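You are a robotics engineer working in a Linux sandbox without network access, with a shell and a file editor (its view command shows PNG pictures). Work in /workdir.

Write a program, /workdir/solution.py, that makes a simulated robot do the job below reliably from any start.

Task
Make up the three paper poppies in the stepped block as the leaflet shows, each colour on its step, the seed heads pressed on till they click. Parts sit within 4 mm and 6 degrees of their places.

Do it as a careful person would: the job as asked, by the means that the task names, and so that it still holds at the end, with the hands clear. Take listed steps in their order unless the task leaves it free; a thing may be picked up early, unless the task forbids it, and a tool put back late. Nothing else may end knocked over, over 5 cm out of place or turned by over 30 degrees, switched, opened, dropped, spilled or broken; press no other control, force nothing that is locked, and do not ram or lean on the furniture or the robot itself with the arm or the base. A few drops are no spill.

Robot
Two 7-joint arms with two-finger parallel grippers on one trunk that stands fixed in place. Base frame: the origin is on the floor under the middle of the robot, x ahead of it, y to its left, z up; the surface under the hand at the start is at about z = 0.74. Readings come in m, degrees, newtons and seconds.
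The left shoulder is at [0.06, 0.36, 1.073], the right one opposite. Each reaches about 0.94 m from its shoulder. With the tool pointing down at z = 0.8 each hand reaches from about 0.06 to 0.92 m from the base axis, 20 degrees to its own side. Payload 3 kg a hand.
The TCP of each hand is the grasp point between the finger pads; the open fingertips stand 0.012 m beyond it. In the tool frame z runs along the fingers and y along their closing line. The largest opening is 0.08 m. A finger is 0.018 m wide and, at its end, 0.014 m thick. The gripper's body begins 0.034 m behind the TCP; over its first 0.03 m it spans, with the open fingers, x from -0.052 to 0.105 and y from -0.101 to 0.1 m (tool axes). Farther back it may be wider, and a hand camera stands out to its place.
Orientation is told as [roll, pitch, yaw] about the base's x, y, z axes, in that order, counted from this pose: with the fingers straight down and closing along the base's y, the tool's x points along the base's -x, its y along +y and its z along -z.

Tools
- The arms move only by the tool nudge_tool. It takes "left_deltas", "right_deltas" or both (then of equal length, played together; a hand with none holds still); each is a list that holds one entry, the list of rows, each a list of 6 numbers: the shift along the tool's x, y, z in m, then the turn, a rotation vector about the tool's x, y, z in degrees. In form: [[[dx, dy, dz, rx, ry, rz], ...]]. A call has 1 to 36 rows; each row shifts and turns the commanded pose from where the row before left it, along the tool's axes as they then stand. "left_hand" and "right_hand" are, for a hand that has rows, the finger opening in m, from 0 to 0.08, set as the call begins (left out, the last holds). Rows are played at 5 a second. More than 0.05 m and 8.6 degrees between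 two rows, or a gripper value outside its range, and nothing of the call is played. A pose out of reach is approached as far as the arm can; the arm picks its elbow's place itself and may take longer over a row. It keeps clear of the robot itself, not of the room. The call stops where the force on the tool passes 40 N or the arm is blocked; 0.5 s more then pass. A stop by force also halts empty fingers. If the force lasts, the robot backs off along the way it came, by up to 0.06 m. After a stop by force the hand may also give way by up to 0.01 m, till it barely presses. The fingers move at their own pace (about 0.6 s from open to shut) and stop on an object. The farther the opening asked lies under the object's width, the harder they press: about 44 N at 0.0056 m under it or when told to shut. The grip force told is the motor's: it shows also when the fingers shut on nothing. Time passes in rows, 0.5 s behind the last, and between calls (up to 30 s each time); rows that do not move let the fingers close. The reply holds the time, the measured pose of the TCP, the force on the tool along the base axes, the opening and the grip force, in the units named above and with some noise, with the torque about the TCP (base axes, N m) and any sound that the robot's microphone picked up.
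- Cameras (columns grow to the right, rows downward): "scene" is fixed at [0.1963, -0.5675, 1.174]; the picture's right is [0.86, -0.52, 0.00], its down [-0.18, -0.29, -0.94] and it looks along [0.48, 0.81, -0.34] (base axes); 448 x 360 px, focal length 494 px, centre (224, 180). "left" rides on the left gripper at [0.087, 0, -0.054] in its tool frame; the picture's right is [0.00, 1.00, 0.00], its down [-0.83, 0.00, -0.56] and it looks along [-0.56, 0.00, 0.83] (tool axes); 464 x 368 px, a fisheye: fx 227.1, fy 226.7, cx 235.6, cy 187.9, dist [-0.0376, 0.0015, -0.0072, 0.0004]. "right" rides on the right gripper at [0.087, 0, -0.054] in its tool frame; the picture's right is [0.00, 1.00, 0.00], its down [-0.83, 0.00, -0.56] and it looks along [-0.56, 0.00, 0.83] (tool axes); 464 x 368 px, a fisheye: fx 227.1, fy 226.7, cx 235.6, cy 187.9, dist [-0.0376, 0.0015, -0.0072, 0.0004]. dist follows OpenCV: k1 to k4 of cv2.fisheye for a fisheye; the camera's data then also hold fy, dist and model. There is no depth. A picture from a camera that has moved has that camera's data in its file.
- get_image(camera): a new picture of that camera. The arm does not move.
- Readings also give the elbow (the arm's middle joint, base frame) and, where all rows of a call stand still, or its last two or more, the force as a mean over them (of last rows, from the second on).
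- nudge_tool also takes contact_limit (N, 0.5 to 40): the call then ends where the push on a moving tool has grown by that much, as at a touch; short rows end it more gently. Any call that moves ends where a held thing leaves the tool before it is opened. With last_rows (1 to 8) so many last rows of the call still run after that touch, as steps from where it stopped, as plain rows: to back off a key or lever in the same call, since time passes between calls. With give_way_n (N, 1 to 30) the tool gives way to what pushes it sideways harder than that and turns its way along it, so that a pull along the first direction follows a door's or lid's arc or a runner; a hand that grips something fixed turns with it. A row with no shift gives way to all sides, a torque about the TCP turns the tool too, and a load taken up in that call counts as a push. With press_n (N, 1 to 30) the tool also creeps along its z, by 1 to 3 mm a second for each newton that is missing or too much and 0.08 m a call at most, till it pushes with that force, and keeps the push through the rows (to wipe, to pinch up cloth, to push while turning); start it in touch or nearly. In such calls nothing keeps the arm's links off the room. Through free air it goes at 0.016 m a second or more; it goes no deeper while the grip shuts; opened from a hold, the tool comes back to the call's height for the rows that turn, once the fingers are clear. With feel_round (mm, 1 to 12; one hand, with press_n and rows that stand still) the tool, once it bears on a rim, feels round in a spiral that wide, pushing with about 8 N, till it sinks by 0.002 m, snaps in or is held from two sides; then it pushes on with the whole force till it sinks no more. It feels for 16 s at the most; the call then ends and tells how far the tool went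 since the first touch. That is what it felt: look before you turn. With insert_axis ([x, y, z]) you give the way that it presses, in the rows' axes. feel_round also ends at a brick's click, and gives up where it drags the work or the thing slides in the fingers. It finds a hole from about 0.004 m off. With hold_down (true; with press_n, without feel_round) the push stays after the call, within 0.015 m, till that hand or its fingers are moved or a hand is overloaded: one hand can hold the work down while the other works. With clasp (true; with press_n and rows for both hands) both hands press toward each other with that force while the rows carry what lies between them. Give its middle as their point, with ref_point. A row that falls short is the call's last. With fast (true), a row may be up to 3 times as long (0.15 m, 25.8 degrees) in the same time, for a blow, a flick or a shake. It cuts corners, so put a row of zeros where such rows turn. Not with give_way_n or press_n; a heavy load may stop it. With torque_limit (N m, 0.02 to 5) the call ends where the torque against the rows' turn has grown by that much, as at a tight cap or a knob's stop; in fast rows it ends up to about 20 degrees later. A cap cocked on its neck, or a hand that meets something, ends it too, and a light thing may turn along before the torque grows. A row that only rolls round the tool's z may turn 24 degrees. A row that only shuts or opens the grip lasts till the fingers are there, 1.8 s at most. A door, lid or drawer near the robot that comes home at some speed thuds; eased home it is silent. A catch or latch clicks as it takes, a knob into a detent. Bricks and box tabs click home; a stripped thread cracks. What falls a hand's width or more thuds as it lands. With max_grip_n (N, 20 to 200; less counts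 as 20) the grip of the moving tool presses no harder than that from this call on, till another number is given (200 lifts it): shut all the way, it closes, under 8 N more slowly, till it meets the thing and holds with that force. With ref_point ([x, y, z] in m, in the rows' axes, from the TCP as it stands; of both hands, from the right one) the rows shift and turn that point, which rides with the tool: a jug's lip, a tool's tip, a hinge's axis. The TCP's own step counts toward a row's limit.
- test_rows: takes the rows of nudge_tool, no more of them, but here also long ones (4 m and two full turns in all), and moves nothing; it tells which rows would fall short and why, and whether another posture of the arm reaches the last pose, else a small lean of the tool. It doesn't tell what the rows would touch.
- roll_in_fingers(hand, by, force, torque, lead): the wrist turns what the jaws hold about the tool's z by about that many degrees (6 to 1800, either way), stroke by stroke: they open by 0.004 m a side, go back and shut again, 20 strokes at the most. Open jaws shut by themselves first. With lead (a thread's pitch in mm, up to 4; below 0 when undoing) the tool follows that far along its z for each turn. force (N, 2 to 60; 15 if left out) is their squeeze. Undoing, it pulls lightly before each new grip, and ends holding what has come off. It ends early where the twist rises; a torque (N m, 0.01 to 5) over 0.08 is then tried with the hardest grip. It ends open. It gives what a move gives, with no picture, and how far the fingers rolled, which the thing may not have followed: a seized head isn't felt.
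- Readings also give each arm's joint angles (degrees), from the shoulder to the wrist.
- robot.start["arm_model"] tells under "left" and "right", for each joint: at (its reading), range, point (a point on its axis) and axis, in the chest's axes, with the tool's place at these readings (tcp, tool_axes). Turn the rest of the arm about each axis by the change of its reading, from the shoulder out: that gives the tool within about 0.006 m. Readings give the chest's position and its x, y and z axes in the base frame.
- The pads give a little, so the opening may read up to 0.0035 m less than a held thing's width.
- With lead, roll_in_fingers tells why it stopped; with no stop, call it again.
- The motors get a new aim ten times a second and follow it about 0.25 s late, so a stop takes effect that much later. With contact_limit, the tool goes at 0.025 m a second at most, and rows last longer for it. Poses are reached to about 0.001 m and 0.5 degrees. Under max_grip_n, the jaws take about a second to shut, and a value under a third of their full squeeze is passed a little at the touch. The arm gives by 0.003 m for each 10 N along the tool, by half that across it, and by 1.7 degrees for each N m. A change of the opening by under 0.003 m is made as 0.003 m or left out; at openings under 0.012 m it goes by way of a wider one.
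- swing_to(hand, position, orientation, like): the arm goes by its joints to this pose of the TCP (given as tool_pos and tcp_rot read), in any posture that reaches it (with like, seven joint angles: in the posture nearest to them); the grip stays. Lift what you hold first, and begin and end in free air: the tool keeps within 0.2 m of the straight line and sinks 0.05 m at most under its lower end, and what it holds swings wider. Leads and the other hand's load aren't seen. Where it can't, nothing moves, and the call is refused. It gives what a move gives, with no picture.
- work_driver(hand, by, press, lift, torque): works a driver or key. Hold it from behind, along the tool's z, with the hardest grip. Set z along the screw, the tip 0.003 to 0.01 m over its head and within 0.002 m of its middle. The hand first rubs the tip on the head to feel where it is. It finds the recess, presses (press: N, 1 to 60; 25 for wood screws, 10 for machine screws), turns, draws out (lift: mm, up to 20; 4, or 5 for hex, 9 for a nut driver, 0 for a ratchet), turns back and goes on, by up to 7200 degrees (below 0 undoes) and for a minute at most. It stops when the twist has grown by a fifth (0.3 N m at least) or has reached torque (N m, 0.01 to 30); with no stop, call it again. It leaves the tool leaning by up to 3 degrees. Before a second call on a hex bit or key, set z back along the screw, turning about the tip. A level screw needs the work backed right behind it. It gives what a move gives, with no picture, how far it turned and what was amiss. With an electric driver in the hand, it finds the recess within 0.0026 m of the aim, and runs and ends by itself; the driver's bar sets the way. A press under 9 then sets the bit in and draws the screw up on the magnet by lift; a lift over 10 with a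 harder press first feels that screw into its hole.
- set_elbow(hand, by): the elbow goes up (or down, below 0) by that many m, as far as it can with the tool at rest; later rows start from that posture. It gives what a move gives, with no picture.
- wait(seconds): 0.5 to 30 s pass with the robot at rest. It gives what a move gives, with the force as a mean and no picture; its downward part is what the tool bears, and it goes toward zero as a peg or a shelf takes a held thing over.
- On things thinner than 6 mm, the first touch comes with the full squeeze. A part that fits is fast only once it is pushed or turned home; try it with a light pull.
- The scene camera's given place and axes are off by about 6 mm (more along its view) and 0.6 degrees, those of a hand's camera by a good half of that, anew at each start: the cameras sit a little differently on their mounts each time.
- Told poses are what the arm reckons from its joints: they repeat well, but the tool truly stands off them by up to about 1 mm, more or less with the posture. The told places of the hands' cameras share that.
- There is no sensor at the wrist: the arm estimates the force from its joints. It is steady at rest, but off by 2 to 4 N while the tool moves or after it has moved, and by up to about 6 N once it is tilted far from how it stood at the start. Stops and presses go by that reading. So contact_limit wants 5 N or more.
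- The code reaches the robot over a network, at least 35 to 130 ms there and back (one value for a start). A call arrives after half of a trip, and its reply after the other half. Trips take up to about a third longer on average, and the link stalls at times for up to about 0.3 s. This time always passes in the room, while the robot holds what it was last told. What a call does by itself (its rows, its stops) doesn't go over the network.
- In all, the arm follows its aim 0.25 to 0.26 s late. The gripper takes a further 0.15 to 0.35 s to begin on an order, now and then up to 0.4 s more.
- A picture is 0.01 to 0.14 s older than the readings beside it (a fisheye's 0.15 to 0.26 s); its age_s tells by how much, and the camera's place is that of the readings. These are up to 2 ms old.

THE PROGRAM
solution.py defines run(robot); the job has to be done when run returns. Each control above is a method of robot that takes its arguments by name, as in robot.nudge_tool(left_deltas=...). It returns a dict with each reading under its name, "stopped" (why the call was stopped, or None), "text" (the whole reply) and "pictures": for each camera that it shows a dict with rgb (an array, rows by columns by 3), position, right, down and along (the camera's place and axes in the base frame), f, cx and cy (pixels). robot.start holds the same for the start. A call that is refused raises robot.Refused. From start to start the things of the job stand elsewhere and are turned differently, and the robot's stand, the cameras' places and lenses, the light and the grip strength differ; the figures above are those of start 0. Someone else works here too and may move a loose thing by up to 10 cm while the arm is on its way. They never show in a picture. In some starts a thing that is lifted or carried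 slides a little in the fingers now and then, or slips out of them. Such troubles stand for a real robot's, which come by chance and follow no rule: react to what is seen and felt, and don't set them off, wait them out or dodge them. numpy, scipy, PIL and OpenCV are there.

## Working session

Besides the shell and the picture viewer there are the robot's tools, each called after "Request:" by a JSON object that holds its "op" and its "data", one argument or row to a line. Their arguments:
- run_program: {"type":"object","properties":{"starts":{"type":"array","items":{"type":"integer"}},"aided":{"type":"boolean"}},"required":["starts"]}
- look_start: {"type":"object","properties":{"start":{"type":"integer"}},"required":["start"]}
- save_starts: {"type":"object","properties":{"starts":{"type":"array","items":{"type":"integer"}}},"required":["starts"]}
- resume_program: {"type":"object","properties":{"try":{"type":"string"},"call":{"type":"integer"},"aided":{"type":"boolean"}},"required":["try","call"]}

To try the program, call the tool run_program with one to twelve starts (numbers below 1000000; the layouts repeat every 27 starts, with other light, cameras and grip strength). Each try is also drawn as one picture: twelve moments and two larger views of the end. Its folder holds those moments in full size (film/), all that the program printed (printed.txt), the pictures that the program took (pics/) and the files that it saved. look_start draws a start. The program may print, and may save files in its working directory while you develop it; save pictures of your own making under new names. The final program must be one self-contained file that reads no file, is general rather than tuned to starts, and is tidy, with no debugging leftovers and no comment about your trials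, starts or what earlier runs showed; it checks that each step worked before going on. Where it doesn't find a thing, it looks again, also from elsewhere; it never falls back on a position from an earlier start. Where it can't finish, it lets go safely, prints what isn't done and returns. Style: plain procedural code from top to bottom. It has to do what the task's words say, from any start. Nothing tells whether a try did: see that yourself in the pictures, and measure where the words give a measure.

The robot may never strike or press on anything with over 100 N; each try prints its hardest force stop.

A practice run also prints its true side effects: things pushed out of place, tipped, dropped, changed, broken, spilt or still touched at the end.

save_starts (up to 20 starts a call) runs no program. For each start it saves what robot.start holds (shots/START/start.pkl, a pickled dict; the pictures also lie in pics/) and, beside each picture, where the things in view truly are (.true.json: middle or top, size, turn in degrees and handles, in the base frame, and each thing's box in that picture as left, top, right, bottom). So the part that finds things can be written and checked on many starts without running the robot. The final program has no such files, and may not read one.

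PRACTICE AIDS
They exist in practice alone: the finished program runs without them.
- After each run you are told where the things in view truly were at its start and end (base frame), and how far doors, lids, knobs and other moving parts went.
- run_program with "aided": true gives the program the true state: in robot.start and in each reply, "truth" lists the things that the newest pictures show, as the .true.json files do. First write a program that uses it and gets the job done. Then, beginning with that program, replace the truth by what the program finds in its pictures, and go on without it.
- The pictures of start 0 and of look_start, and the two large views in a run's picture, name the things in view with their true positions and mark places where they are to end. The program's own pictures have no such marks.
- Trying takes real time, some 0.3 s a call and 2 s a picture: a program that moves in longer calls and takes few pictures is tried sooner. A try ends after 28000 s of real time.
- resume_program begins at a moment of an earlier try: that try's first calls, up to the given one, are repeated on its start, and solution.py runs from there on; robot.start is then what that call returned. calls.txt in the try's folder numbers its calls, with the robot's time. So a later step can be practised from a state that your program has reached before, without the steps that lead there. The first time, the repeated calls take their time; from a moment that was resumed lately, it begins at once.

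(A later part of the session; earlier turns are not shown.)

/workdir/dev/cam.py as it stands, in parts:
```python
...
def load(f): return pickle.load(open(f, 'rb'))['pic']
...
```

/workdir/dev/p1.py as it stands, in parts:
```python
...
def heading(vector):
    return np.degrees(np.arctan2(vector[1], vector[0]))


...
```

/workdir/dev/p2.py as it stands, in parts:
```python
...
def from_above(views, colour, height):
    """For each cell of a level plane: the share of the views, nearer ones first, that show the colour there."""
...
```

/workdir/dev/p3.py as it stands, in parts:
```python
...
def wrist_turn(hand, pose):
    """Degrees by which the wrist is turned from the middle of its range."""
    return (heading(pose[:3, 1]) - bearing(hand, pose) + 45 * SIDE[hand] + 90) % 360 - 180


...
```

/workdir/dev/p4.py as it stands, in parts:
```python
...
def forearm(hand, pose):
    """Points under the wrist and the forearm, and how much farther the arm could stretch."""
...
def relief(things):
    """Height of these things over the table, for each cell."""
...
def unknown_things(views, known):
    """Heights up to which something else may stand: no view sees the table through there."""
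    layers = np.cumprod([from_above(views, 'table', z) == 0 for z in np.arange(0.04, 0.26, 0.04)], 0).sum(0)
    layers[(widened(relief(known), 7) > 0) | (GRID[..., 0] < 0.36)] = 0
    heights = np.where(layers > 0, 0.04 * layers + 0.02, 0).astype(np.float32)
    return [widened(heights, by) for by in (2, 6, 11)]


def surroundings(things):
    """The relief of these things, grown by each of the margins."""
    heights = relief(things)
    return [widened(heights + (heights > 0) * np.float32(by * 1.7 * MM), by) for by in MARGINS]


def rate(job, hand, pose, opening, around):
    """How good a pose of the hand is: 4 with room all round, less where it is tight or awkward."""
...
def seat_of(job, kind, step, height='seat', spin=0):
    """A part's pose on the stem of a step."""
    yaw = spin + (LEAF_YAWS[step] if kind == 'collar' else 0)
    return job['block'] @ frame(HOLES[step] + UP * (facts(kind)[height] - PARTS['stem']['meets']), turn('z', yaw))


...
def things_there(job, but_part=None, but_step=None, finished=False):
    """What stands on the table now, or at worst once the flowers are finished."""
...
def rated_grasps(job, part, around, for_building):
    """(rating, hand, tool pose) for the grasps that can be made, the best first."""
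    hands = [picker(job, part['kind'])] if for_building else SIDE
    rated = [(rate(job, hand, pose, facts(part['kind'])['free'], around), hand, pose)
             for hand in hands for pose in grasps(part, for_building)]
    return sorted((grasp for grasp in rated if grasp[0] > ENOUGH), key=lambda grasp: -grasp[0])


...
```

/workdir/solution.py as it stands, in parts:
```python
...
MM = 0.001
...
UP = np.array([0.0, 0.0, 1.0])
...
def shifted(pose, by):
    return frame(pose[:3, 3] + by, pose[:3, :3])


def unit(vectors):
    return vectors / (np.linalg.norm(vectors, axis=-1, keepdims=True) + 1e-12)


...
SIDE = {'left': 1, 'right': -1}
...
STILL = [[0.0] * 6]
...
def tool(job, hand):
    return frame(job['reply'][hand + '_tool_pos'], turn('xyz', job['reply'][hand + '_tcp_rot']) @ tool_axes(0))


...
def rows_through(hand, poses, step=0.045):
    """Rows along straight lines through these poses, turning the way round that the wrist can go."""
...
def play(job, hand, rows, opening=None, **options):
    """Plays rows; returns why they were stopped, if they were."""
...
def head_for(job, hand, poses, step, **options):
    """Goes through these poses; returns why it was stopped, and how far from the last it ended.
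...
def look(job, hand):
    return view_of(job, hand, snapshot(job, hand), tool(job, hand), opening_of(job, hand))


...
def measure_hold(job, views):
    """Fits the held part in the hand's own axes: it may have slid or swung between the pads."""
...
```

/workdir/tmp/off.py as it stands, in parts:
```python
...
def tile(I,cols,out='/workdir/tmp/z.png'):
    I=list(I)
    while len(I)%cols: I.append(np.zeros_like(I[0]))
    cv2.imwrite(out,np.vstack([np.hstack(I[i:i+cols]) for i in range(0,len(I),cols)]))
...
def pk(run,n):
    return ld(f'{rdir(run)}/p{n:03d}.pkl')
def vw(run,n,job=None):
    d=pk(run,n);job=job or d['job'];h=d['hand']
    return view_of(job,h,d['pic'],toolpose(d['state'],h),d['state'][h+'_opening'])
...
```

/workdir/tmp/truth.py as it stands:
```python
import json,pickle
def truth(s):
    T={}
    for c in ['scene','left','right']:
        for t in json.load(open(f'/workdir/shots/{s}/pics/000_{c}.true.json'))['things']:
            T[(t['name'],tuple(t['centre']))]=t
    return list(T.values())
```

```bash
cd /workdir && grep -n 'PUT stem' -A22 runs/020_start10/log.txt | cut -c1-200 | head -70
```

```text
154:PUT stem 2 call 84
155-    t=228 l n=7 move [ 667.3  152.2 1030. ] [-0.3, 0.1, -76.5] F [-0.1, 1.9, 0.7] op 0.0083  
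156-    t=230 l n=4 move [667.4 150.3 907.1] [0.1, -0.2, -76.5] F [0.2, 0.5, 1.6] op 0.0083  
157-  pic 29 left
158-    t=231 l n=3 move [715.3 162.9 907.2] [0.1, -0.1, -76.5] F [-0.1, 1.6, -0.1] op 0.0083  
159-  pic 30 left
160-  hold stem m0.95 at [ -0.9  -0.  110.7] change [-1.1 -0.  -0.3] 0.6deg est-true [-0.6  0.8  1. ] tilt 0.8/0 yaw -1/-91.0
161-  mouth m1.00 [690.  158.  769.6] off nominal [-0.1  0.2 -0. ]
162-    t=232 l n=2 move [690.5 157.4 895.7] [-0.2, 0.7, -76.4] F [1.3, 0.3, 0.6] op 0.0083  
163-    t=234 l n=3 move [690.5 157.4 884.3] [-0.1, 0.7, -76.4] F [0.1, 0.8, 1.9] op 0.0083  
164-    t=236 l n=8 feel_to [690.6 157.7 857.4] [-0.1, 0.7, -76.4] F [0.4, 0.9, 2.4] op 0.0083  
165-  feel short [0.5 0.2 0.6]
166-    t=238 l n=7 set_fingers [690.5 157.7 857.4] [-0.1, 0.7, -76.9] F [0.3, 0.4, 1.4] op 0.0221  
167-    t=240 l n=6 move [690.2 157.8 902.3] [-0.1, 0.7, -76.9] F [-0.5, 0.9, -1.2] op 0.0221  
168-  pic 31 left
169-  seated? stem est-true [ 0.1  0.9 -0.8] tilt 0.0/0 yaw -92/-91.0
170-  seated m0.95
171-TAKE stem at [776.3  85.7 746. ] build=True [(3.8, 'l', -75, 0), (3.8, 'l', -90, 0), (3.3, 'l', -75, 12)]
172-    t=244 l n=7 move [ 775.6   84.8 1030.2] [0.1, 0.0, -75.3] F [0.5, 1.4, 1.7] op 0.0221  
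173-    t=245 l n=4 move [776.5  85.8 896.3] [0.1, 0.1, -75.3] F [1.0, 1.2, 1.4] op 0.0221  
174-  pic 32 left
175-  close stem v1 m0.62 moved [-0.9  0.7  0.1] est-true [-0.7  0.5  0.6] tilt 0.1/0 yaw 0/-89.0
176-    t=246 l n=2 move [775.1  86.9 891. ] [0.1, 0.0, -74.8] F [0.7, 1.2, 1.0] op 0.0221  
--
184:PUT stem 1 call 99
185-    t=256 l n=9 move [ 671.4  240.2 1030.4] [0.0, 0.5, -61.9] F [0.8, 1.7, 0.6] op 0.0083  
186-    t=258 l n=4 move [671.4 239.8 919.3] [0.0, 0.5, -61.9] F [-0.4, 1.9, 0.5] op 0.0083  
187-  pic 34 left
188-    t=259 l n=3 move [715.1 263.4 918.7] [0.0, 0.5, -61.9] F [-1.3, -0.4, 0.2] op 0.0083  
189-  pic 35 left
190-  hold stem m0.98 at [ -1.4   0.2 111.3] change [-0.6  0.2 -0.1] 0.4deg est-true [ 0.2  0.4 -0.1] tilt 0.4/1 yaw 13/-76.0
191-  mouth m1.00 [691.9 252.  781.4] off nominal [-0.1  0.5 -0. ]
192-    t=260 l n=2 move [692.2 251.9 907.6] [0.0, 1.0, -61.9] F [0.7, 1.8, 1.0] op 0.0083  
193-    t=262 l n=3 move [692.4 252.2 896.7] [0.0, 1.0, -61.9] F [0.6, 1.0, 2.6] op 0.0083  
194-    t=263 l n=8 feel_to [692.8 251.8 893.4] [0.0, 1.0, -61.9] F [0.2, 1.3, 1.5] op 0.0083 stopped in row 3 (left hand): the force on the tool changed by as much as was asked; the commanded pose no
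195-    t=264 l n=2 feel_to [692.8 251.9 894.5] [0.0, 1.0, -61.9] F [0.4, 0.5, 0.7] op 0.0083  
196-    t=265 l n=8 feel_to [692.3 251.3 893.5] [0.0, 1.0, -61.9] F [0.7, 1.3, 1.5] op 0.0083 stopped in row 2 (left hand): the force on the tool changed by as much as was asked; the commanded pose no
197-  feel short [ 0.3 -0.5 24.3]
198-    t=266 l n=2 move [693.9 251.6 897.4] [-0.3, 0.6, -61.8] F [0.0, 1.6, 0.9] op 0.0083  
199-    t=267 l n=9 feel_to [694.  251.6 893.3] [-0.3, 0.6, -61.9] F [-0.4, 0.7, 1.6] op 0.0083 stopped in row 3 (left hand): the force on the tool changed by as much as was asked; the commanded pose 
200-    t=268 l n=2 feel_to [693.9 251.6 894.3] [-0.3, 0.6, -61.9] F [0.2, 1.4, 1.0] op 0.0083  
201-    t=269 l n=8 feel_to [693.9 251.6 893.3] [-0.3, 0.6, -61.9] F [-0.5, 2.1, 1.0] op 0.0083 stopped in row 2 (left hand): the force on the tool changed by as much as was asked; the commanded pose 
202-  feel short [-0.  -0.2 24.1]
203-    t=270 l n=2 move [692.9 254.  897.5] [-0.3, 1.1, -61.9] F [-0.4, 1.0, 0.5] op 0.0083  
204-    t=271 l n=9 feel_to [693.5 253.9 893.4] [-0.3, 1.1, -61.8] F [0.9, 0.4, 1.3] op 0.0083 stopped in row 4 (left hand): the force on the tool changed by as much as was asked; the commanded pose n
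205-    t=272 l n=2 feel_to [693.2 253.8 894.3] [-0.3, 1.1, -61.8] F [0.6, 0.2, 1.1] op 0.0083  
206-    t=273 l n=8 feel_to [693.4 253.5 893.3] [-0.3, 1.1, -61.8] F [0.9, 0.4, 1.5] op 0.0083 stopped in row 3 (left hand): the force on the tool changed by as much as was asked; the commanded pose n
--
311:PUT stem 1 call 191
312-    t=406 r n=13 move [ 418.1 -498.8 1050.9] [-0.1, 0.0, -0.2] F [-3.7, 1.6, -1.9] op 0.0436  
313-    t=410 l n=11 move [ 671.3  239.3 1030.2] [0.1, 1.0, -61.6] F [0.8, 0.3, 0.9] op 0.0079  
314-    t=412 l n=4 move [671.8 238.3 919.9] [-0.1, 0.7, -61.6] F [-0.3, 0.8, 1.1] op 0.0079  
315-  pic 47 left
316-    t=414 l n=3 move [715.2 262.5 919.2] [-0.1, 0.7, -61.6] F [0.1, -0.3, 1.5] op 0.0079  
317-  pic 48 left
318-  hold stem m0.93 at [ 15.8  -0.4 112.9] change [17.2 -0.4  1.7] 8.9deg est-true [ 0.8 -0.7 -1.8] tilt 8.8/12 yaw 14/-76.0
319-  mouth m1.00 [692.2 251.7 781.8] off nominal [-0.1  0.5 -0. ]
320-    t=415 l n=3 move [692.5 252.1 910.6] [0.1, -7.9, -61.1] F [0.9, 1.4, 0.8] op 0.0079  
321-    t=416 l n=3 move [691.6 251.7 899.7] [0.0, -7.9, -61.6] F [1.3, -0.8, 2.2] op 0.0079  
322-    t=418 l n=8 feel_to [692.7 251.2 894.1] [0.1, -7.9, -61.6] F [0.0, -0.2, 2.9] op 0.0079 stopped in row 4 (left hand): the force on the tool changed by as much as was asked; the commanded pose 
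323-    t=419 l n=2 feel_to [691.7 250.7 895. ] [0.1, -7.9, -61.6] F [0.5, -0.6, 1.5] op 0.0079  
324-    t=420 l n=7 feel_to [692.3 251.  894. ] [0.0, -7.9, -61.6] F [0.3, 0.0, 1.6] op 0.0079 stopped in row 2 (left hand): the force on the tool changed by as much as was asked; the commanded pose n
325-  feel short [ 0.2 -0.8 21.6]
326-    t=421 l n=2 move [693.9 252.1 898.2] [0.5, -8.4, -61.7] F [0.5, -0.1, 0.2] op 0.0079  
327-    t=422 l n=8 feel_to [693.9 252.  894.2] [0.5, -8.4, -61.7] F [0.2, 0.7, 2.1] op 0.0079 stopped in row 3 (left hand): the force on the tool changed by as much as was asked; the commanded pose n
328-    t=423 l n=2 feel_to [694.1 252.1 894.7] [0.5, -8.4, -61.7] F [0.2, 1.2, 1.8] op 0.0079  
329-    t=424 l n=7 feel_to [694.1 251.9 893.8] [0.5, -8.4, -61.7] F [0.7, 0.5, 1.5] op 0.0079 stopped in row 3 (left hand): the force on the tool changed by as much as was asked; the commanded pose n
330-  feel short [ 0.   0.1 21.4]
331-    t=425 l n=2 move [692.6 254.1 897.8] [0.0, -7.9, -61.2] F [0.1, 0.4, -0.2] op 0.0079  
332-    t=426 l n=8 feel_to [692.9 253.8 893.8] [0.0, -7.9, -61.1] F [1.0, 0.9, 0.4] op 0.0079 stopped in row 3 (left hand): the force on the tool changed by as much as was asked; the commanded pose n
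```

```bash
cd /workdir && cat dev/e12.py; head -3 runs/021_start10/calls.txt; grep -n 'get_image' runs/020_start10/calls.txt | sed -n 28,36p; sed -n 150,172p runs/020_start10/calls.txt | cut -c1-150; cat runs/021_start10/printed.txt | head -20
```

```text
def run(robot):
    job = {'robot': robot, 'reply': robot.start, 'heard': [], 'held': None}
    job['aim'] = {hand: tool(job, hand) for hand in SIDE}
    hand = 'left'
    start = tool(job, hand)
    snapshot(job, 'left')
    p = frame((0.555, 0.179, 0.85), tool_axes(28, -20))
    move(job, 'right', frame((0.40, -0.1, 1.0), tool_axes(0, -20)))
    move(job, 'right', shifted(p, [-0.1, -0.06, 0.02]))
    move(job, 'right', p, contact_limit=10)
    snapshot(job, 'right')
    head_for(job, hand, [shifted(start, -UP * 0.002)], 0.004)
    snapshot(job, 'right'); snapshot(job, 'left')
    head_for(job, hand, [shifted(start, -UP * 0.026)], 0.004, contact_limit=6)
    snapshot(job, 'right'); snapshot(job, 'left')
    move(job, hand, shifted(start, UP * 0.005))
    snapshot(job, 'right'); snapshot(job, 'left')
1 3.5 s nudge_tool
2 4.6 s set_elbow
3 6.4 s nudge_tool
122:122 221.2 s get_image
128:128 229.9 s get_image
130:130 231.2 s get_image
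136:136 239.9 s get_image
140:140 245.2 s get_image
143:143 248.9 s get_image
149:149 257.9 s get_image
151:151 259.2 s get_image
230:230 345.4 s get_image
150 259.2 s nudge_tool
151 259.2 s get_image
152 260.3 s nudge_tool
153 261.5 s nudge_tool
154 262.8 s nudge_tool
155 263.7 s nudge_tool
156 264.8 s nudge_tool
157 265.8 s nudge_tool
158 267.1 s nudge_tool
159 268.0 s nudge_tool
160 269.1 s nudge_tool
161 270.1 s nudge_tool
162 271.4 s nudge_tool
163 272.4 s nudge_tool
164 273.4 s nudge_tool
165 274.4 s nudge_tool
166 275.4 s nudge_tool
167 276.4 s nudge_tool
168 277.4 s nudge_tool
169 278.7 s nudge_tool
170 279.7 s nudge_tool
171 280.8 s nudge_tool
172 281.8 s nudge_tool
```

```bash
cd /workdir && cat > dev/e13.py <<'EOF'
def resume_job(robot, path):
    job = {'robot': robot, 'reply': robot.start, 'heard': [], **pickle.load(open(path, 'rb'))['job']}
    job['aim'] = {hand: tool(job, hand) for hand in SIDE}
    return job
def run(robot):
    job = {'robot': robot, 'reply': robot.start, 'heard': []}
    job.update(pickle.loads(JOB))
    job['aim'] = {hand: tool(job, hand) for hand in SIDE}
    hand = 'left'; held = job['held']
    mouth = np.array([0.6919, 0.2520, 0.7818])
    R = tool(job, hand)[:3, :3]
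    ex, ey = unit(R[:, 0] * [1, 1, 0]), unit(R[:, 1] * [1, 1, 0])
    measure_hold(job, [look(job, hand)]); measure_hold(job, [look(job, hand)])
    for oy in (0, 1, -1, 2, -2):
      for ox in (0, 1, -1, 2, -2):
        want = mouth + (ox * ex + oy * ey) * MM
        for _ in range(3):
            foot = (tool(job, hand) @ held['pose'])[:3, 3]
            d = want + UP * 0.003 - foot
            if np.linalg.norm(d) < 0.0004: break
            head_for(job, hand, [shifted(tool(job, hand), d)], 0.004)
        top = job['aim'][hand]
        f0 = (tool(job, hand) @ held['pose'])[:3, 3] - mouth
        F0 = np.array(job['reply']['left_contact_force'])
        play(job, hand, rows_through(hand, [top, shifted(top, -UP * 0.007)], 0.002) + STILL * 2)
        f1 = (tool(job, hand) @ held['pose'])[:3, 3] - mouth
        F1 = np.array(job['reply']['left_contact_force']) - F0
        play(job, hand, rows_through(hand, [shifted(top, -UP * 0.007), top], 0.004) + STILL * 2)
        h0 = held['pose'][:3, 3].copy()
        measure_hold(job, [look(job, hand)])
        B = np.array([ex, ey, UP])
        print((ox, oy), 'before', B @ f0 * 1000, 'down', B @ f1 * 1000, 'F', B @ F1, 'hold change', (held['pose'][:3, 3] - h0) * 1000, 'm %.2f' % DBG['match'])
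    print(held['pose'][:3, 3] * 1000)
EOF
cat > tmp/mkexp.sh <<'EOF'
#!/bin/sh
# mkexp.sh eNN run start pic : experiment with the job of that picture built in
cd /workdir
cat dev/p[1-9].py dev/dbg.py > solution.py
python3 - >> solution.py <<PY
import pickle,glob
d=pickle.load(open(glob.glob('runs/%03d_start%d'%($2,$3))[0]+'/p%03d.pkl'%$4,'rb'))
print(); print('JOB =',repr(pickle.dumps(d['job'])))
PY
cat dev/$1.py >> solution.py
python3 -m py_compile solution.py && rm -rf __pycache__
EOF
chmod +x tmp/mkexp.sh; tmp/mkexp.sh e13 20 10 35
```

```text
(no output)
```

Request:
{"op": "resume_program", "data": {
  "try": "020_start10",
  "call": 153,
  "aided": true
}}

```text
start 10: the program ran to its end; ended at 407 s after 141 calls; force stops 0; side effects: poppy stem1 is still touched; picture: runs/022_start10/film.png
truly, at the start (base frame, m): stepped block middle [0.693, 0.251, 0.767], turned -91.0 degrees; poppy stem middle [0.775, 0.138, 0.814], turned -89.0 degrees; leaf collar middle [0.541, 0.487, 0.751], turned -63.0 degrees; large orange petal cup middle [0.453, 0.06, 0.754], turned 98.0 degrees; small orange petal cup middle [0.588, 0.261, 0.753], turned 177.0 degrees; poppy stem middle [0.776, 0.086, 0.814], turned -89.0 degrees; leaf collar middle [0.503, 0.317, 0.751], turned 91.0 degrees; large yellow petal cup middle [0.398, 0.559, 0.754], turned 105.0 degrees; small yellow petal cup middle [0.789, 0.247, 0.753], turned -48.0 degrees; poppy stem middle [0.776, 0.034, 0.814], turned -89.0 degrees; leaf collar middle [0.555, 0.054, 0.751], turned -102.0 degrees; large pink petal cup middle [0.769, 0.542, 0.754], turned -108.0 degrees; small pink petal cup middle [0.81, 0.408, 0.753], turned 78.0 degrees; seed head middle [0.848, 0.094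, 0.749], turned -117.0 degrees; seed head middle [0.614, 0.064, 0.749], turned 109.0 degrees; seed head middle [0.643, 0.473, 0.749], turned 75.0 degrees
truly, at the end (base frame, m): stepped block middle [0.693, 0.251, 0.767], turned -91.0 degrees; poppy stem middle [0.69, 0.157, 0.815], turned -91.0 degrees; leaf collar middle [0.541, 0.487, 0.751], turned -63.0 degrees; large orange petal cup middle [0.453, 0.06, 0.754], turned 98.0 degrees; small orange petal cup middle [0.441, 0.195, 0.753], turned 131.0 degrees; poppy stem middle [0.697, 0.247, 0.852], turned -76.0 degrees; leaf collar middle [0.503, 0.317, 0.751], turned 91.0 degrees; large yellow petal cup middle [0.398, 0.559, 0.754], turned 105.0 degrees; small yellow petal cup middle [0.585, 0.604, 0.753], turned -93.0 degrees; poppy stem middle [0.776, 0.034, 0.814], turned -89.0 degrees; leaf collar middle [0.555, 0.054, 0.751], turned -102.0 degrees; large pink petal cup middle [0.769, 0.542, 0.754], turned -108.0 degrees; small pink petal cup middle [0.537, 0.725, 0.753], turned 131.0 degrees; seed head middle [0.848, 0.094, 0.749], turned -117.0 degrees; seed head middle [0.418, -0.09, 0.749], turned 18.0 degrees; seed head middle [0.37, 0.316, 0.749], turned -15.0 degrees
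  -0.4] m 0.94
(-1, 0) before [-1.  -0.3  3.1] down [-2.4  1.1  2.6] F [-0.  -0.4 10.5] hold change [ 0.6 -0.1 -0.1] m 0.91
(2, 0) before [1.9 0.2 3.3] down [ 1.8  0.4 -3.7] F [2.1 0.  2.3] hold change [ 0.1 -0.  -0.2] m 0.94
(-2, 0) before [-2.8  0.2  3.2] down [-3.9  1.1  2.6] F [ 0.2 -0.7 10. ] hold change [ 0.2  0.1 -0.1] m 0.92
(0, 1) before [-0.2  1.8  3.8] down [-1.   2.5  2.9] F [ 0.5 -0.7 10.6] hold change [ 0.  -0.2 -0. ] m 0.92
(1, 1) before [0.7 0.9 3.7] down [ 0.9  1.  -3.5] F [ 0.3 -0.5  0.9] hold change [ 1.2 -0.2 -0.2] m 0.95
(-1, 1) before [-1.1  1.7  3.2] down [-2.1  2.3  2.9] F [-0.2 -1.  10.6] hold change [0.  0.4 0. ] m 0.92
(2, 1) before [2.4 0.7 2.9] down [ 2.3  0.8 -3.7] F [-0.6 -0.3  1.9] hold change [-0.4 -0.3 -0.1] m 0.95
(-2, 1) before [-2.   1.3  3.1] down [-3.2  2.1  2.8] F [-0.1  0.4 10.8] hold change [ 0.2  0.  -0.1] m 0.91
(0, -1) before [-0.3 -1.   2.9] down [-1.2 -0.2  3. ] F [-0.5  0.1 10.3] hold change [ 0.3  0.  -0.1] m 0.89
(1, -1) before [ 1.3 -1.2  3. ] down [-0.6 -0.3  2.8] F [ 0.3  0.4 10.5] hold change [0.5 0.1 0.2] m 0.87
(-1, -1) before [-1.1 -1.2  3.5] down [-2.2 -0.5  2.8] F [ 0.5  0.1 10.3] hold change [0.1 0.3 0. ] m 0.90
(2, -1) before [ 1.6 -1.4  2.5] down [0.6 0.6 2.1] F [-0.1 -0.7  9.6] hold change [-0.1 -0.9  0.3] m 0.89
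(-2, -1) before [-2.6 -1.1  2.9] down [-3.3 -0.1  2.2] F [-0.3 -0.9  9.4] hold change [ 0.4 -0.2 -0.2] m 0.92
(0, 2) before [-0.5  2.8  2.6] down [-1.3  3.3  2.2] F [ 0.   0.  10.6] hold change [ 0.2  0.2 -0.1] m 0.87
(1, 2) before [0.6 1.8 3.3] down [ 1.   1.7 -3.9] F [ 1.2 -1.5  0.5] hold change [ 0.7 -0.6 -0.4] m 0.90
(-1, 2) before [-0.7  2.2  3.1] down [-1.9  3.5  2.7] F [-0.6 -0.9 10.1] hold change [-0.4 -0.   0.2] m 0.91
(2, 2) before [1.6 1.5 2.8] down [ 1.7  1.1 -3.8] F [ 0.  -0.2  1. ] hold change [-0.1  0.7  0. ] m 0.86
(-2, 2) before [-2.6  2.1  3.2] down [-4.   3.4  3.1] F [ 0.1 -0.5 11.8] hold change [0.6 0.4 0.1] m 0.91
(0, -2) before [ 0.1 -1.5  3. ] down [-1.3 -0.2  2.8] F [ 0.2 -0.8 12.2] hold change [-0.   0.5  0.2] m 0.90
(1, -2) before [ 0.8 -2.   3.5] down [-0.7 -0.6  2.1] F [ 0.5  0.5 11. ] hold change [ 0.5 -0.5  0.1] m 0.87
(-1, -2) before [-0.8 -1.7  3.5] down [-2.2 -1.2  2.1] F [-0.6 -0.6 10.6] hold change [0.2 0.2 0.1] m 0.91
(2, -2) before [ 2.6 -2.   3. ] down [ 1.3 -1.2  1.8] F [-0.4  0.3 10.4] hold change [-0.3  0.1  0.4] m 0.90
(-2, -2) before [-2.2 -2.   3.3] down [-2.8 -1.2  1.4] F [0.5 0.6 8.8] hold change [ 0.4 -0.3 -0.1] m 0.95
[  7.7  -0.4 109.4]
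```

```bash
cd /workdir && head -4 runs/022_start10/printed.txt; grep hold runs/022_start10/log.txt | head -5; cat > dev/e14.py <<'EOF'
def run(robot):
    job = {'robot': robot, 'reply': robot.start, 'heard': []}
    job.update(pickle.loads(JOB))
    job['aim'] = {hand: tool(job, hand) for hand in SIDE}
    hand = 'left'; held = job['held']
    mouth = np.array([0.6919, 0.2520, 0.7818])
    R = tool(job, hand)[:3, :3]
    ex, ey = unit(R[:, 0] * [1, 1, 0]), unit(R[:, 1] * [1, 1, 0])
    B = np.array([ex, ey, UP])
    for ox, oy in ((-1.5, 1), (0.3, -1), (2.5, 1), (0.3, 3), (-2, -1), (3, 3)):
        want = mouth + (ox * ex + oy * ey) * MM
        for _ in range(3):
            foot = (tool(job, hand) @ held['pose'])[:3, 3]
            d = want + UP * 0.002 - foot
            if np.linalg.norm(d) < 0.0004: break
            head_for(job, hand, [shifted(tool(job, hand), d)], 0.004)
        top = job['aim'][hand]
        f0 = (tool(job, hand) @ held['pose'])[:3, 3] - mouth
        t0 = job['reply']['time_s']
        play(job, hand, STILL * 3, press_n=6, feel_round=4)
        print([l for l in job['reply']['text'].split('\n') if not l.startswith(('left_', 'right_', 'chest', 'time_s', 'pictures', 'left joints', 'right joints'))], job['reply']['time_s'] - t0)
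        f1 = (tool(job, hand) @ held['pose'])[:3, 3] - mouth
        F1 = np.array(job['reply']['left_contact_force'])
        job['aim'][hand] = tool(job, hand)
        head_for(job, hand, [shifted(tool(job, hand), UP * (0.02 - f1[2]))], 0.006)
        h0 = held['pose'][:3, 3].copy()
        measure_hold(job, [look(job, hand)])
        print((ox, oy), 'before', B @ f0 * 1000, 'down', B @ f1 * 1000, 'F', B @ F1, 'hold', held['pose'][:3, 3] * 1000, 'm %.2f' % DBG['match'])
EOF
tmp/mkexp.sh e14 20 10 35
```

```text
(0, 0) before [-0.1 -0.3  3.1] down [ 0.1  0.1 -4.1] F [-0.4  0.   0.7] hold change [ 1.3 -0.1 -0.4] m 0.96
(1, 0) before [ 1.2 -0.2  2.5] down [ 0.6 -0.  -4.6] F [-1.4  0.6  0.8] hold change [ 1.1  0.  -0.4] m 0.94
(-1, 0) before [-1.  -0.3  3.1] down [-2.4  1.1  2.6] F [-0.  -0.4 10.5] hold change [ 0.6 -0.1 -0.1] m 0.91
(2, 0) before [1.9 0.2 3.3] down [ 1.8  0.4 -3.7] F [2.1 0.  2.3] hold change [ 0.1 -0.  -0.2] m 0.94
  hold stem m0.96 at [  0.1   0.1 110.7] change [ 0.8  0.1 -0.7] 0.5deg est-true [-0.1  0.9  0.8] tilt 1.0/1 yaw 13/-76.0
  hold stem m0.96 at [  0.5   0.1 110.2] change [ 0.4  0.1 -0.5] 0.2deg est-true [-0.2  1.1  1.3] tilt 1.2/1 yaw 13/-76.0
  hold stem m0.96 at [  1.8   0.  109.8] change [ 1.3  0.  -0.4] 0.7deg est-true [-0.7  1.1  1.9] tilt 1.9/1 yaw 13/-76.0
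  hold stem m0.94 at [  2.8   0.1 109.4] change [ 1.1  0.1 -0.4] 0.6deg est-true [-0.8  1.9  2.1] tilt 2.5/2 yaw 13/-76.0
  hold stem m0.91 at [  3.4  -0.1 109.3] change [ 0.6 -0.1 -0.1] 0.3deg est-true [-0.5  1.9  1.8] tilt 2.6/2 yaw 13/-76.0
```

Request:
{"op": "resume_program", "data": {
  "try": "020_start10",
  "call": 153,
  "aided": true
}}

```text
start 10: the program ran to its end; ended at 389 s after 34 calls; force stops 0; side effects: poppy stem1 is still touched; picture: runs/023_start10/film.png
truly, at the start (base frame, m): stepped block middle [0.693, 0.251, 0.767], turned -91.0 degrees; poppy stem middle [0.775, 0.138, 0.814], turned -89.0 degrees; leaf collar middle [0.541, 0.487, 0.751], turned -63.0 degrees; large orange petal cup middle [0.453, 0.06, 0.754], turned 98.0 degrees; small orange petal cup middle [0.588, 0.261, 0.753], turned 177.0 degrees; poppy stem middle [0.776, 0.086, 0.814], turned -89.0 degrees; leaf collar middle [0.503, 0.317, 0.751], turned 91.0 degrees; large yellow petal cup middle [0.398, 0.559, 0.754], turned 105.0 degrees; small yellow petal cup middle [0.789, 0.247, 0.753], turned -48.0 degrees; poppy stem middle [0.776, 0.034, 0.814], turned -89.0 degrees; leaf collar middle [0.555, 0.054, 0.751], turned -102.0 degrees; large pink petal cup middle [0.769, 0.542, 0.754], turned -108.0 degrees; small pink petal cup middle [0.81, 0.408, 0.753], turned 78.0 degrees; seed head middle [0.848, 0.094, 0.749], turned -117.0 degrees; seed head middle [0.614, 0.064, 0.749], turned 109.0 degrees; seed head middle [0.643, 0.473, 0.749], turned 75.0 degrees
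truly, at the end (base frame, m): stepped block middle [0.693, 0.251, 0.767], turned -91.0 degrees; poppy stem middle [0.69, 0.158, 0.815], turned -91.0 degrees; leaf collar middle [0.541, 0.487, 0.751], turned -63.0 degrees; large orange petal cup middle [0.453, 0.06, 0.754], turned 98.0 degrees; small orange petal cup middle [0.441, 0.195, 0.753], turned 131.0 degrees; poppy stem middle [0.696, 0.257, 0.867], turned -71.0 degrees; leaf collar middle [0.503, 0.317, 0.751], turned 91.0 degrees; large yellow petal cup middle [0.398, 0.559, 0.754], turned 105.0 degrees; small yellow petal cup middle [0.585, 0.604, 0.753], turned -93.0 degrees; poppy stem middle [0.776, 0.034, 0.814], turned -89.0 degrees; leaf collar middle [0.555, 0.054, 0.751], turned -102.0 degrees; large pink petal cup middle [0.769, 0.542, 0.754], turned -108.0 degrees; small pink petal cup middle [0.537, 0.725, 0.753], turned 131.0 degrees; seed head middle [0.848, 0.094, 0.749], turned -117.0 degrees; seed head middle [0.418, -0.09, 0.749], turned 18.0 degrees; seed head middle [0.37, 0.316, 0.749], turned -15.0 degrees
['the left tool went since the first touch: [-0.0004, 0.004, -0.0016]'] 19.200000000000045
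(-1.5, 1) before [-1.1  0.8  2.3] down [  2.    2.1 -25. ] F [ 0.5 -1.3  4.7] hold [ -4.3  -1.4 110.1] m 0.93
['the left tool went since the first touch: [0.0029, -0.0007, -0.0253]', 'stopped in row 3 (left hand): it sank and bears again, or is held from two sides; the commanded pose is now the measured one'] 16.80000000000001
(0.3, -1) before [ 0.1 -1.2  2.2] down [ -1.5  -1.1 -25.2] F [-0.3  0.8  3.5] hold [ -4.7  -0.2 109.2] m 0.94
['the left tool went since the first touch: [0.0007, -0.0006, -0.0019]'] 17.400000000000034
(2.5, 1) before [2.2 1.4 2. ] down [ 1.   1.6 -2.2] F [2.  0.9 7.1] hold [ -3.8  -1.  108.1] m 0.95
['the left tool went since the first touch: [0.0006, -0.0005, -0.0001]'] 17.30000000000001
(0.3, 3) before [0.1 3.1 1. ] down [-1.   4.  -1.2] F [1.  0.7 6.1] hold [ -2.1  -1.5 107.4] m 0.94
['the left tool went since the first touch: [0.0004, 0.0007, -0.0216]', 'stopped in row 3 (left hand): it sank and bears again, or is held from two sides; the commanded pose is now the measured one'] 6.699999999999989
(-2, -1) before [-1.6 -1.6  0.8] down [ -1.2  -1.5 -22.3] F [ 0.9 -0.3  0.9] hold [ -2.2  -1.  106.8] m 0.95
['the left tool went since the first touch: [0.0006, -0.0003, 0.0]'] 17.399999999999977
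(3, 3) before [2.9 2.8 2.2] down [1.7 3.6 0.2] F [2.1 0.2 6.9] hold [ -0.7  -1.1 106.6] m 0.91
```

```bash
cd /workdir; grep -v '^    t=\|^  pic' runs/020_start11/log.txt | cut -c1-170 | grep -v 'feel short\|  close\|seated' | head -50
```

```text
SURVEY
SURVEYED 15 of 15 [array([ 2. ,  5.7, -2.2]), array([-1.2, -1.2, -0.4])]
TAKE stem at [809.9  18.4 746. ] build=True [(1.4, 'l', -15, 30), (1.0, 'l', -30, 22), (1.0, 'l', 0, 12)]
PUT stem 2 call 22
  hold stem m0.99 at [50.9 -0.  98. ] change [-1.6 -0.   0.9] 1.1deg est-true [-0.9  1.7  0.2] tilt 1.3/0 yaw -31/-120.0
  mouth m1.00 [709.5 166.5 768.6] off nominal [-0.2 -0.  -0. ]
TAKE stem at [810.4 -34.1 746. ] build=True [(2.4, 'l', -45, 22), (2.1, 'l', -45, 30), (2.1, 'l', -60, 22)]
PUT stem 1 call 37
  hold stem m0.98 at [ 37.8   0.8 103.9] change [-1.5  0.8  0.6] 1.0deg est-true [-0.8  1.9  0.1] tilt 0.7/1 yaw 14/-76.0
  mouth m1.00 [685.5 257.9 781.2] off nominal [-0.5 -0.6 -0. ]
TROUBLE the stem does not go on match 1.0
SURVEY
SURVEYED 12 of 13 [array([ 2. ,  5.7, -2.2]), array([-1.2, -1.2, -0.4])]
PUT stem 1 call 148
  hold stem m0.41 at [ 38.   -0.1 103.8] change [ 0.2 -0.1 -0.1] 0.2deg est-true [13.9 -7.7 -5. ] tilt 0.1/29 yaw 14/-78.0
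  mouth m1.00 [686.1 257.6 780.9] off nominal [-0.3 -0.3  0. ]
TROUBLE the stem does not sit on the yellow flower match 0.0
SURVEY
SURVEYED 13 of 14 [array([ 2. ,  5.7, -2.2]), array([-1.2, -1.2, -0.4])]
TAKE small orange at [789.6 370.7 739.7] build=False [(-2.7, 'l', 30, 0), (-3.2, 'l', 45, 0), (-3.2, 'l', -150, 12)]
TROUBLE the left hand did not get there: stopped in row 3 (left hand): the force on the tool passed its limit at 115 N (the readings are from after the stop); the command
SURVEY
SURVEYED 13 of 14 [array([ 2. ,  5.7, -2.2]), array([-1.2, -1.2, -0.4])]
TAKE small orange at [789.5 370.8 739.7] build=False [(-2.8, 'l', 30, 0), (-3.2, 'l', 45, 0), (-3.3, 'l', -150, 0)]
TROUBLE the left hand did not get there: stopped in row 4 (left hand): the force on the tool passed its limit at 109 N (the readings are from after the stop); the command
```

View /workdir/runs/020_start11/film.png

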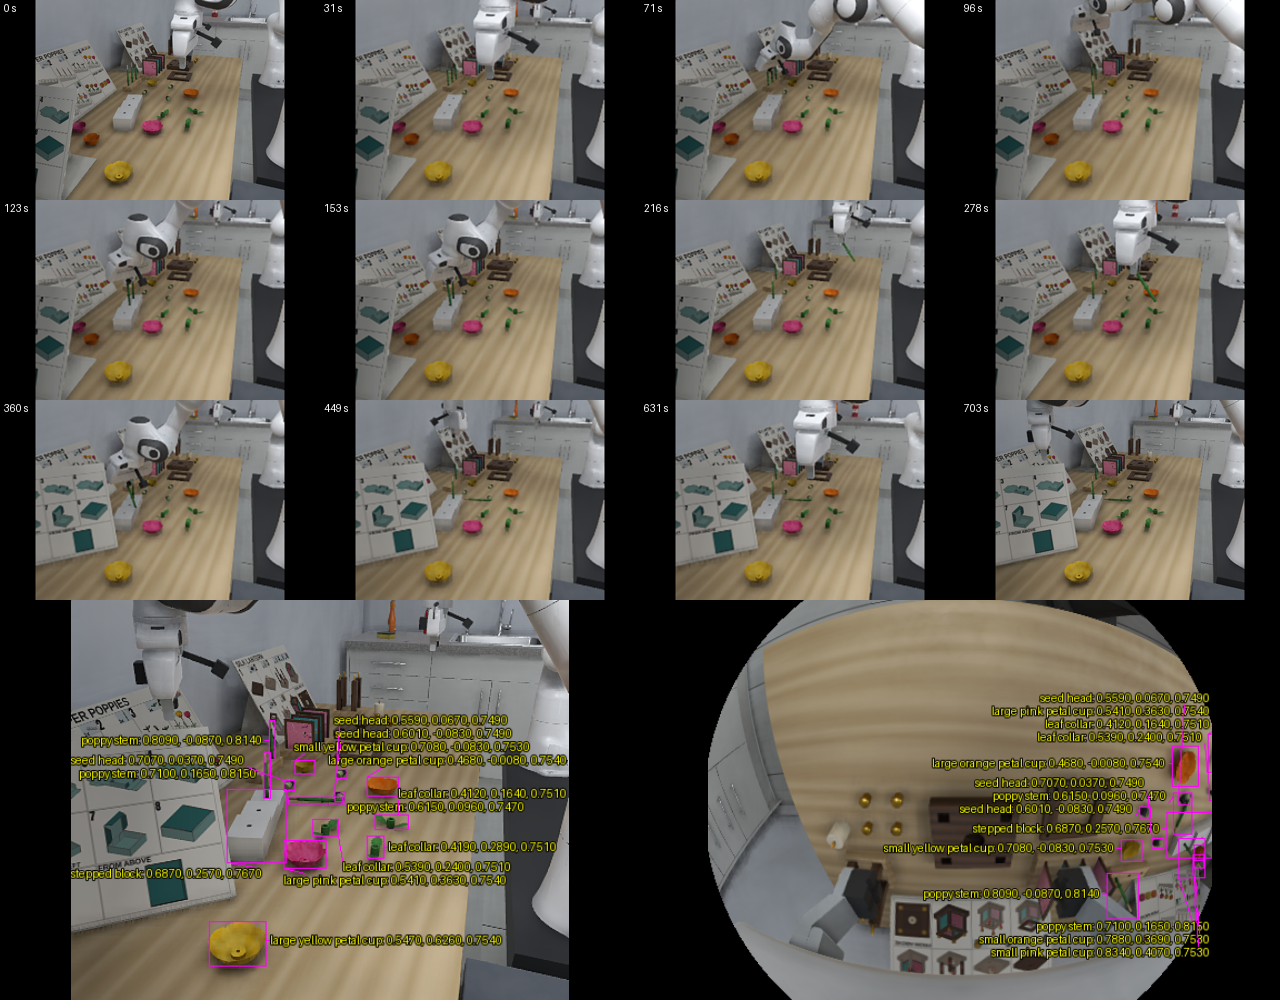

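```bash
cd /workdir && for s in 9 12 17; do echo == $s; grep -v '^    t=\|^  pic' runs/020_start$s/log.txt | cut -c1-170 | grep -B3 -A3 TROUBLE | head -30; done; grep -n 't=' runs/020_start11/log.txt | awk -F't=' '{split($2,a," "); if (a[1]>265 && a[1]<345) print}' | cut -c1-130 | head -40
```

```text
== 9
  seated? collar est-true [-0.5 -0.2 -1.1] tilt 0.0/0 yaw -144/36.0
  seated m0.71
TAKE collar at [453.8 -98.6 739.6] build=True [(3.9, 'l', -24, 0), (3.9, 'l', -174, 0), (3.9, 'l', -9, 0)]
TROUBLE the collar is not where it was match 0.0
SURVEY
SURVEYED 10 of 10 [array([ 4.1,  0.1, -3.4]), array([-5.6,  1.2,  1.3])]
TAKE collar at [ 498.7 -145.8  739.8] build=True [(3.9, 'l', -168, 0), (3.9, 'l', -18, 0), (3.8, 'l', -183, 0)]
TROUBLE no hand can get at the collar match 0.9417989417989417
SURVEY
SURVEYED 9 of 10 [array([ 4.1,  0.1, -3.4]), array([-5.6,  1.2,  1.3])]
TAKE collar at [ 499.6 -145.9  740. ] build=True [(3.9, 'l', -168, 0), (3.9, 'l', -18, 0), (3.8, 'l', -183, 0)]
TROUBLE no hand can get at the collar match 0.9696969696969697
SURVEY
SURVEYED 9 of 10 [array([ 4.1,  0.1, -3.4]), array([-5.6,  1.2,  1.3])]
TAKE collar at [ 499.7 -145.7  740. ] build=True [(3.9, 'l', -168, 0), (3.9, 'l', -18, 0), (3.8, 'l', -183, 0)]
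TROUBLE no hand can get at the collar match 0.9545454545454546
== 12
  hold collar m0.82 at [ 0.6  0.1 19.5] change [0.  0.1 0.1] 0.1deg est-true [-0.2 -0.4  0.1] tilt 0.5/0 yaw -143/-143.0
  seated? collar est-true [ 0.9 -0.9 -1.6] tilt 0.0/0 yaw -143/-143.0
  seated m0.68
TROUBLE no collar is within reach match 0.6824324324324325
SURVEY
SURVEYED 10 of 10 [array([-3. ,  1.4,  2. ]), array([3.4, 1.2, 4.9])]
TROUBLE no collar is within reach match 0.8698630136986302
SURVEY
SURVEYED 10 of 10 [array([-3. ,  1.4,  2. ]), array([3.4, 1.2, 4.9])]
TROUBLE no collar is within reach match 0.8881118881118881
SURVEY
SURVEYED 10 of 10 [array([-3. ,  1.4,  2. ]), array([3.4, 1.2, 4.9])]
TROUBLE no collar is within reach match 0.8561643835616438
== 17
  seated m0.74
  pressed True ['heard: snap']
TAKE head at [656.5  46.8 748.9] build=True [(3.8, 'r', -189, 0)]
TROUBLE no hand can get at the head match 0.74
SURVEY
SURVEYED 2 of 2 [array([ 1.8,  2. , -3.4]), array([ 4.2, -0.4, -5.6])]
TAKE head at [655.8  46.7 748.9] build=True [(3.8, 'r', -192, 0)]
202:    t=268 l n=14 move [ 640.7  150.3 1049.4] [-0.1, 0.2, -45.2] F [-0.1, -1.0, 0.2] op 0.0078  
204:    t=270 l n=9 move [ 359.9   29.4 1049.6] [-0.1, 0.2, -44.8] F [0.1, -1.6, 1.3] op 0.0078  
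206:    t=274 l n=13 move [ 419.3  499.4 1049.8] [0.1, 0.1, -0.1] F [0.1, -0.7, -0.3] op 0.0078  
207:    t=276 r n=9 move [ 359.2 -199.2 1050.9] [-0.1, 0.1, 45.0] F [2.4, -1.8, -1.0] op 0.0799  
209:    t=278 r n=8 move [ 539.8  -49.7 1049.9] [0.0, 0.1, 44.9] F [1.0, -1.0, -2.1] op 0.0799  
211:    t=282 r n=14 move [ 720.  -170.5 1049.4] [0.1, -0.2, 134.8] F [0.6, -1.2, -1.1] op 0.0799  
213:    t=285 r n=14 move [ 679.8 -200.4 1049.5] [0.2, -0.2, 45.2] F [1.6, -0.6, 0.7] op 0.0799  
215:    t=295 r n=11 move [ 420.  -500.5 1050.4] [-0.1, -0.1, 0.0] F [1.3, -0.1, -0.7] op 0.0799  
216:    t=298 l n=14 move [ 389.8  349.1 1050. ] [0.1, -0.1, -89.8] F [1.1, -0.3, 2.2] op 0.0078  
218:    t=300 l n=8 move [ 389.8  600.1 1050.1] [0.1, -0.1, -90.2] F [0.4, -0.8, -0.5] op 0.0078  
220:    t=305 l n=10 move [ 710.7  599.6 1050.9] [0.2, 0.0, -90.1] F [-1.8, 0.8, 0.9] op 0.0078  
222:    t=307 l n=6 move [ 760.4  469.6 1050.3] [0.1, 0.1, -89.9] F [-1.0, 1.3, 2.3] op 0.0078  
224:    t=310 l n=9 move [ 749.4  189.4 1049.8] [0.1, 0.1, -90.0] F [0.4, -0.2, -0.6] op 0.0078  
226:    t=311 l n=5 move [ 670.4  250.4 1049.6] [0.1, 0.2, -89.9] F [0.0, 0.7, 0.0] op 0.0078  
228:    t=314 l n=9 move [ 389.8  130.1 1050.7] [-0.2, 0.0, -89.9] F [-0.6, -0.2, -0.5] op 0.0078  
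230:    t=318 l n=14 move [ 421.1  500.2 1050.3] [-0.1, -0.1, 0.0] F [1.0, -0.6, -0.5] op 0.0078  
231:    t=321 r n=14 move [ 390.1  -99.9 1050. ] [-0.1, -0.1, 90.0] F [1.6, -1.5, -0.3] op 0.0799  
233:    t=323 r n=8 move [ 570.3   49.8 1050. ] [0.1, 0.0, 89.9] F [-0.4, -1.2, -0.5] op 0.0799  
235:    t=326 r n=7 move [ 750.2  -69.8 1049.7] [0.1, 0.0, 89.8] F [1.0, -0.7, -1.0] op 0.0799  
237:    t=327 r n=4 move [ 710.2 -100.4 1049.7] [0.0, 0.0, 89.8] F [2.9, -0.2, -0.5] op 0.0799  
241:    t=342 r n=14 move [ 421.9 -501.3 1050.1] [0.0, 0.0, 0.2] F [1.0, -0.8, -0.9] op 0.0799  
```

```bash
cd /workdir && cat tmp/plan.py | head -50; grep -v '^    t=' runs/020_start12/log.txt | cut -c1-170 | grep 'TAKE\|DOWN\|TROUBLE\|SURV' | head -24; grep -B3 -m1 TROUBLE runs/020_start12/log.txt | cut -c1-100; grep 'pic' runs/020_start12/log.txt | tail -1
```

```text
import sys,time; sys.path.insert(0,'/workdir/tmp')
from off import *
from truth import truth
def mkjob(s):
    T=truth(s)
    b=[t for t in T if kind(t)=='block'][0]
    job={'block':truepose(b),'loose':[{'kind':kind(t),'pose':truepose(t)} for t in T if kind(t)!='block'],'built':[[],[],[]],'builder':'left','held':None}
    st=sorted((p['pose'][:3,3] for p in job['loose'] if p['kind']=='stem'),key=lambda f:f[1])
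    job['fixtures']=[{'kind':'rack','pose':frame([*st[1][:2],TABLE],turn('z',heading(st[2]-st[0])))}]
    job['unknown']=[np.zeros(GRID.shape[:2],np.float32)]*3
    job['bare']=(GRID[...,0]>0.25)&(GRID[...,1]>-0.15)&(GRID[...,1]<0.55)
    return job
def desc(g): return f"{g[0]:.1f}{g[1][0]}/{angle(g[2][:3,2],-UP):.0f}"
for s in map(int,sys.argv[1:]):
    t=time.time();job=mkjob(s);o=[]
    if s in(2,4,5,15):
        V,_=surveyviews(f'013_start{s}');job['unknown']=unknown_things(V,things_there(job))
    for layer in range(5):
        for step in(2,1,0):
            k=recipe(step)[layer]
            for part in list(job['loose']):
                if part.get('moved',0)<2 and should_move(job,part,part['kind']==k):
                    g=rated_grasps(job,part,surroundings(things_there(job,part)),False)[0]
                    held=np.linalg.inv(g[2])@part['pose']
                    job['loose']=[p for p in job['loose'] if p is not part]
                    sp=free_spot(job,g[1],part,held)@held
                    o.append(f"[{part['kind']} {desc(g)}>{sp[0,3]:.2f},{sp[1,3]:.2f}]")
                    job['loose'].append({'kind':part['kind'],'pose':sp,'moved':part.get('moved',0)+1})
            ch=[(p,building_grasps(job,p,step)) for p in job['loose'] if p['kind']==k];ch=[c for c in ch if c[1]]
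            if not ch: o.append('FAIL '+k);continue
            p,r=max(ch,key=lambda c:c[1][0][0]);o.append(k[:2]+desc(r[0]).replace('l/0','').replace('r/0',''))
            job['loose']=[q for q in job['loose'] if q is not p];job['built'][step].append(k)
    print(s,f'{time.time()-t:.0f}s',' '.join(o),flush=True)
SURVEY
SURVEYED 15 of 15 [array([-3. ,  1.4,  2. ]), array([3.4, 1.2, 4.9])]
TAKE collar at [584.8 109.  739.8] build=False [(4.0, 'l', -15, 0), (3.9, 'l', 0, 0), (3.9, 'r', -195, 0)]
DOWN collar
TAKE head at [532.5 357.8 749. ] build=False [(3.0, 'l', 13, 0), (2.7, 'l', 13, 12), (2.7, 'l', 13, 12)]
DOWN head
TAKE head at [474.1 319.5 748.8] build=False [(4.0, 'l', -41, 0), (4.0, 'l', -101, 0), (4.0, 'l', -111, 0)]
DOWN head
TAKE small yellow at [810.7 194.2 739.3] build=False [(2.1, 'l', 30, 12), (1.5, 'l', 15, 12), (1.4, 'l', 15, 0)]
DOWN small yellow
TAKE small pink at [759.6 355.5 739.4] build=False [(4.0, 'l', -15, 0), (3.9, 'l', 0, 0), (2.9, 'l', 15, 0)]
DOWN small pink
TAKE stem at [770.1  84.  745.9] build=True [(3.5, 'l', -90, 0), (3.3, 'l', -75, 0), (3.3, 'l', -45, 12)]
TAKE stem at [783.3  36.5 745.9] build=True [(3.3, 'l', -30, 12), (3.3, 'l', -45, 12), (3.3, 'l', -60, 12)]
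TAKE stem at [797.6 -14.3 746. ] build=True [(3.0, 'l', -45, 12), (2.8, 'l', -30, 12), (2.8, 'l', -45, 22)]
TAKE collar at [450.  426.2 739.9] build=True [(4.0, 'l', -57, 0), (3.0, 'l', -72, 0), (2.1, 'l', -252, 0)]
TAKE collar at [512.4 220.2 740.1] build=True [(3.9, 'l', -46, 0), (3.8, 'l', -61, 0), (1.9, 'l', -76, 0)]
TROUBLE no collar is within reach match 0.6824324324324325
SURVEY
SURVEYED 10 of 10 [array([-3. ,  1.4,  2. ]), array([3.4, 1.2, 4.9])]
TROUBLE no collar is within reach match 0.8698630136986302
SURVEY
SURVEYED 10 of 10 [array([-3. ,  1.4,  2. ]), array([3.4, 1.2, 4.9])]
TROUBLE no collar is within reach match 0.8881118881118881
  pic 53 left
  seated? collar est-true [ 0.9 -0.9 -1.6] tilt 0.0/0 yaw -143/-143.0
  seated m0.68
TROUBLE no collar is within reach match 0.6824324324324325
  pic 86 right
```

```bash
cd /workdir && cat > tmp/jb.py <<'EOF'
from off import *
def fulljob(run,n,first=1):
    job=pk(run,n)['job']
    V=[vw(run,m,job) for m in range(first,first+11)]
    j0=pk(run,first+11)['job']
    job['unknown']=unknown_things(V,things_there(j0)); job['bare']=from_above(V,'table',0)>0
    return job
def mapimg(job,extra=()):
    h=relief(things_there(job)); u=job['unknown'][0]
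    im=np.dstack([np.clip(u*900,0,255),np.clip(h*2500,0,255),job['bare']*50]).astype(np.uint8)
    im=np.ascontiguousarray(im[::-1,::-1]); im=cv2.resize(im,None,fx=1.4,fy=1.4,interpolation=cv2.INTER_NEAREST)
    return im
if __name__=='__main__':
    job=fulljob((20,12),60)
    for p in job['loose']:
        if p['kind']=='collar':
            print(p['pose'][:3,3],heading(p['pose'][:3,0]))
            ar=surroundings(things_there(job,p))
            print([(round(r,1),h,round(heading(q[:3,1])-90)) for r,h,q in rated_grasps(job,p,ar,True)])
            print([(round(r,1),h,round(heading(q[:3,1])-90)) for r,h,q in rated_grasps(job,p,ar,False)][:5])
            around = surroundings(things_there(job, p, 0))
            for r,h,q in rated_grasps(job,p,ar,True):
                held=np.linalg.inv(q)@p['pose']
                for spin in (0,180):
                    P=seat_of(job,'collar',0,'let_go',spin)@np.linalg.inv(held)
                    print('  ',spin,rate(job,'left',P,.028,around),wrist_turn('left',P),forearm('left',P)[1])
    print(job['built'],job['block'][:3,3],heading(job['block'][:3,0]))
    tile([mapimg(job),mapimg(fulljob((20,11),14))],2)
EOF
cd tmp && python3 jb.py
```

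```text
[0.6  0.37 0.74] 88.37985886468913
[]
[]
[['stem'], ['stem', 'collar'], ['stem', 'collar']] [0.66 0.3  0.74] -90.250539486797
```

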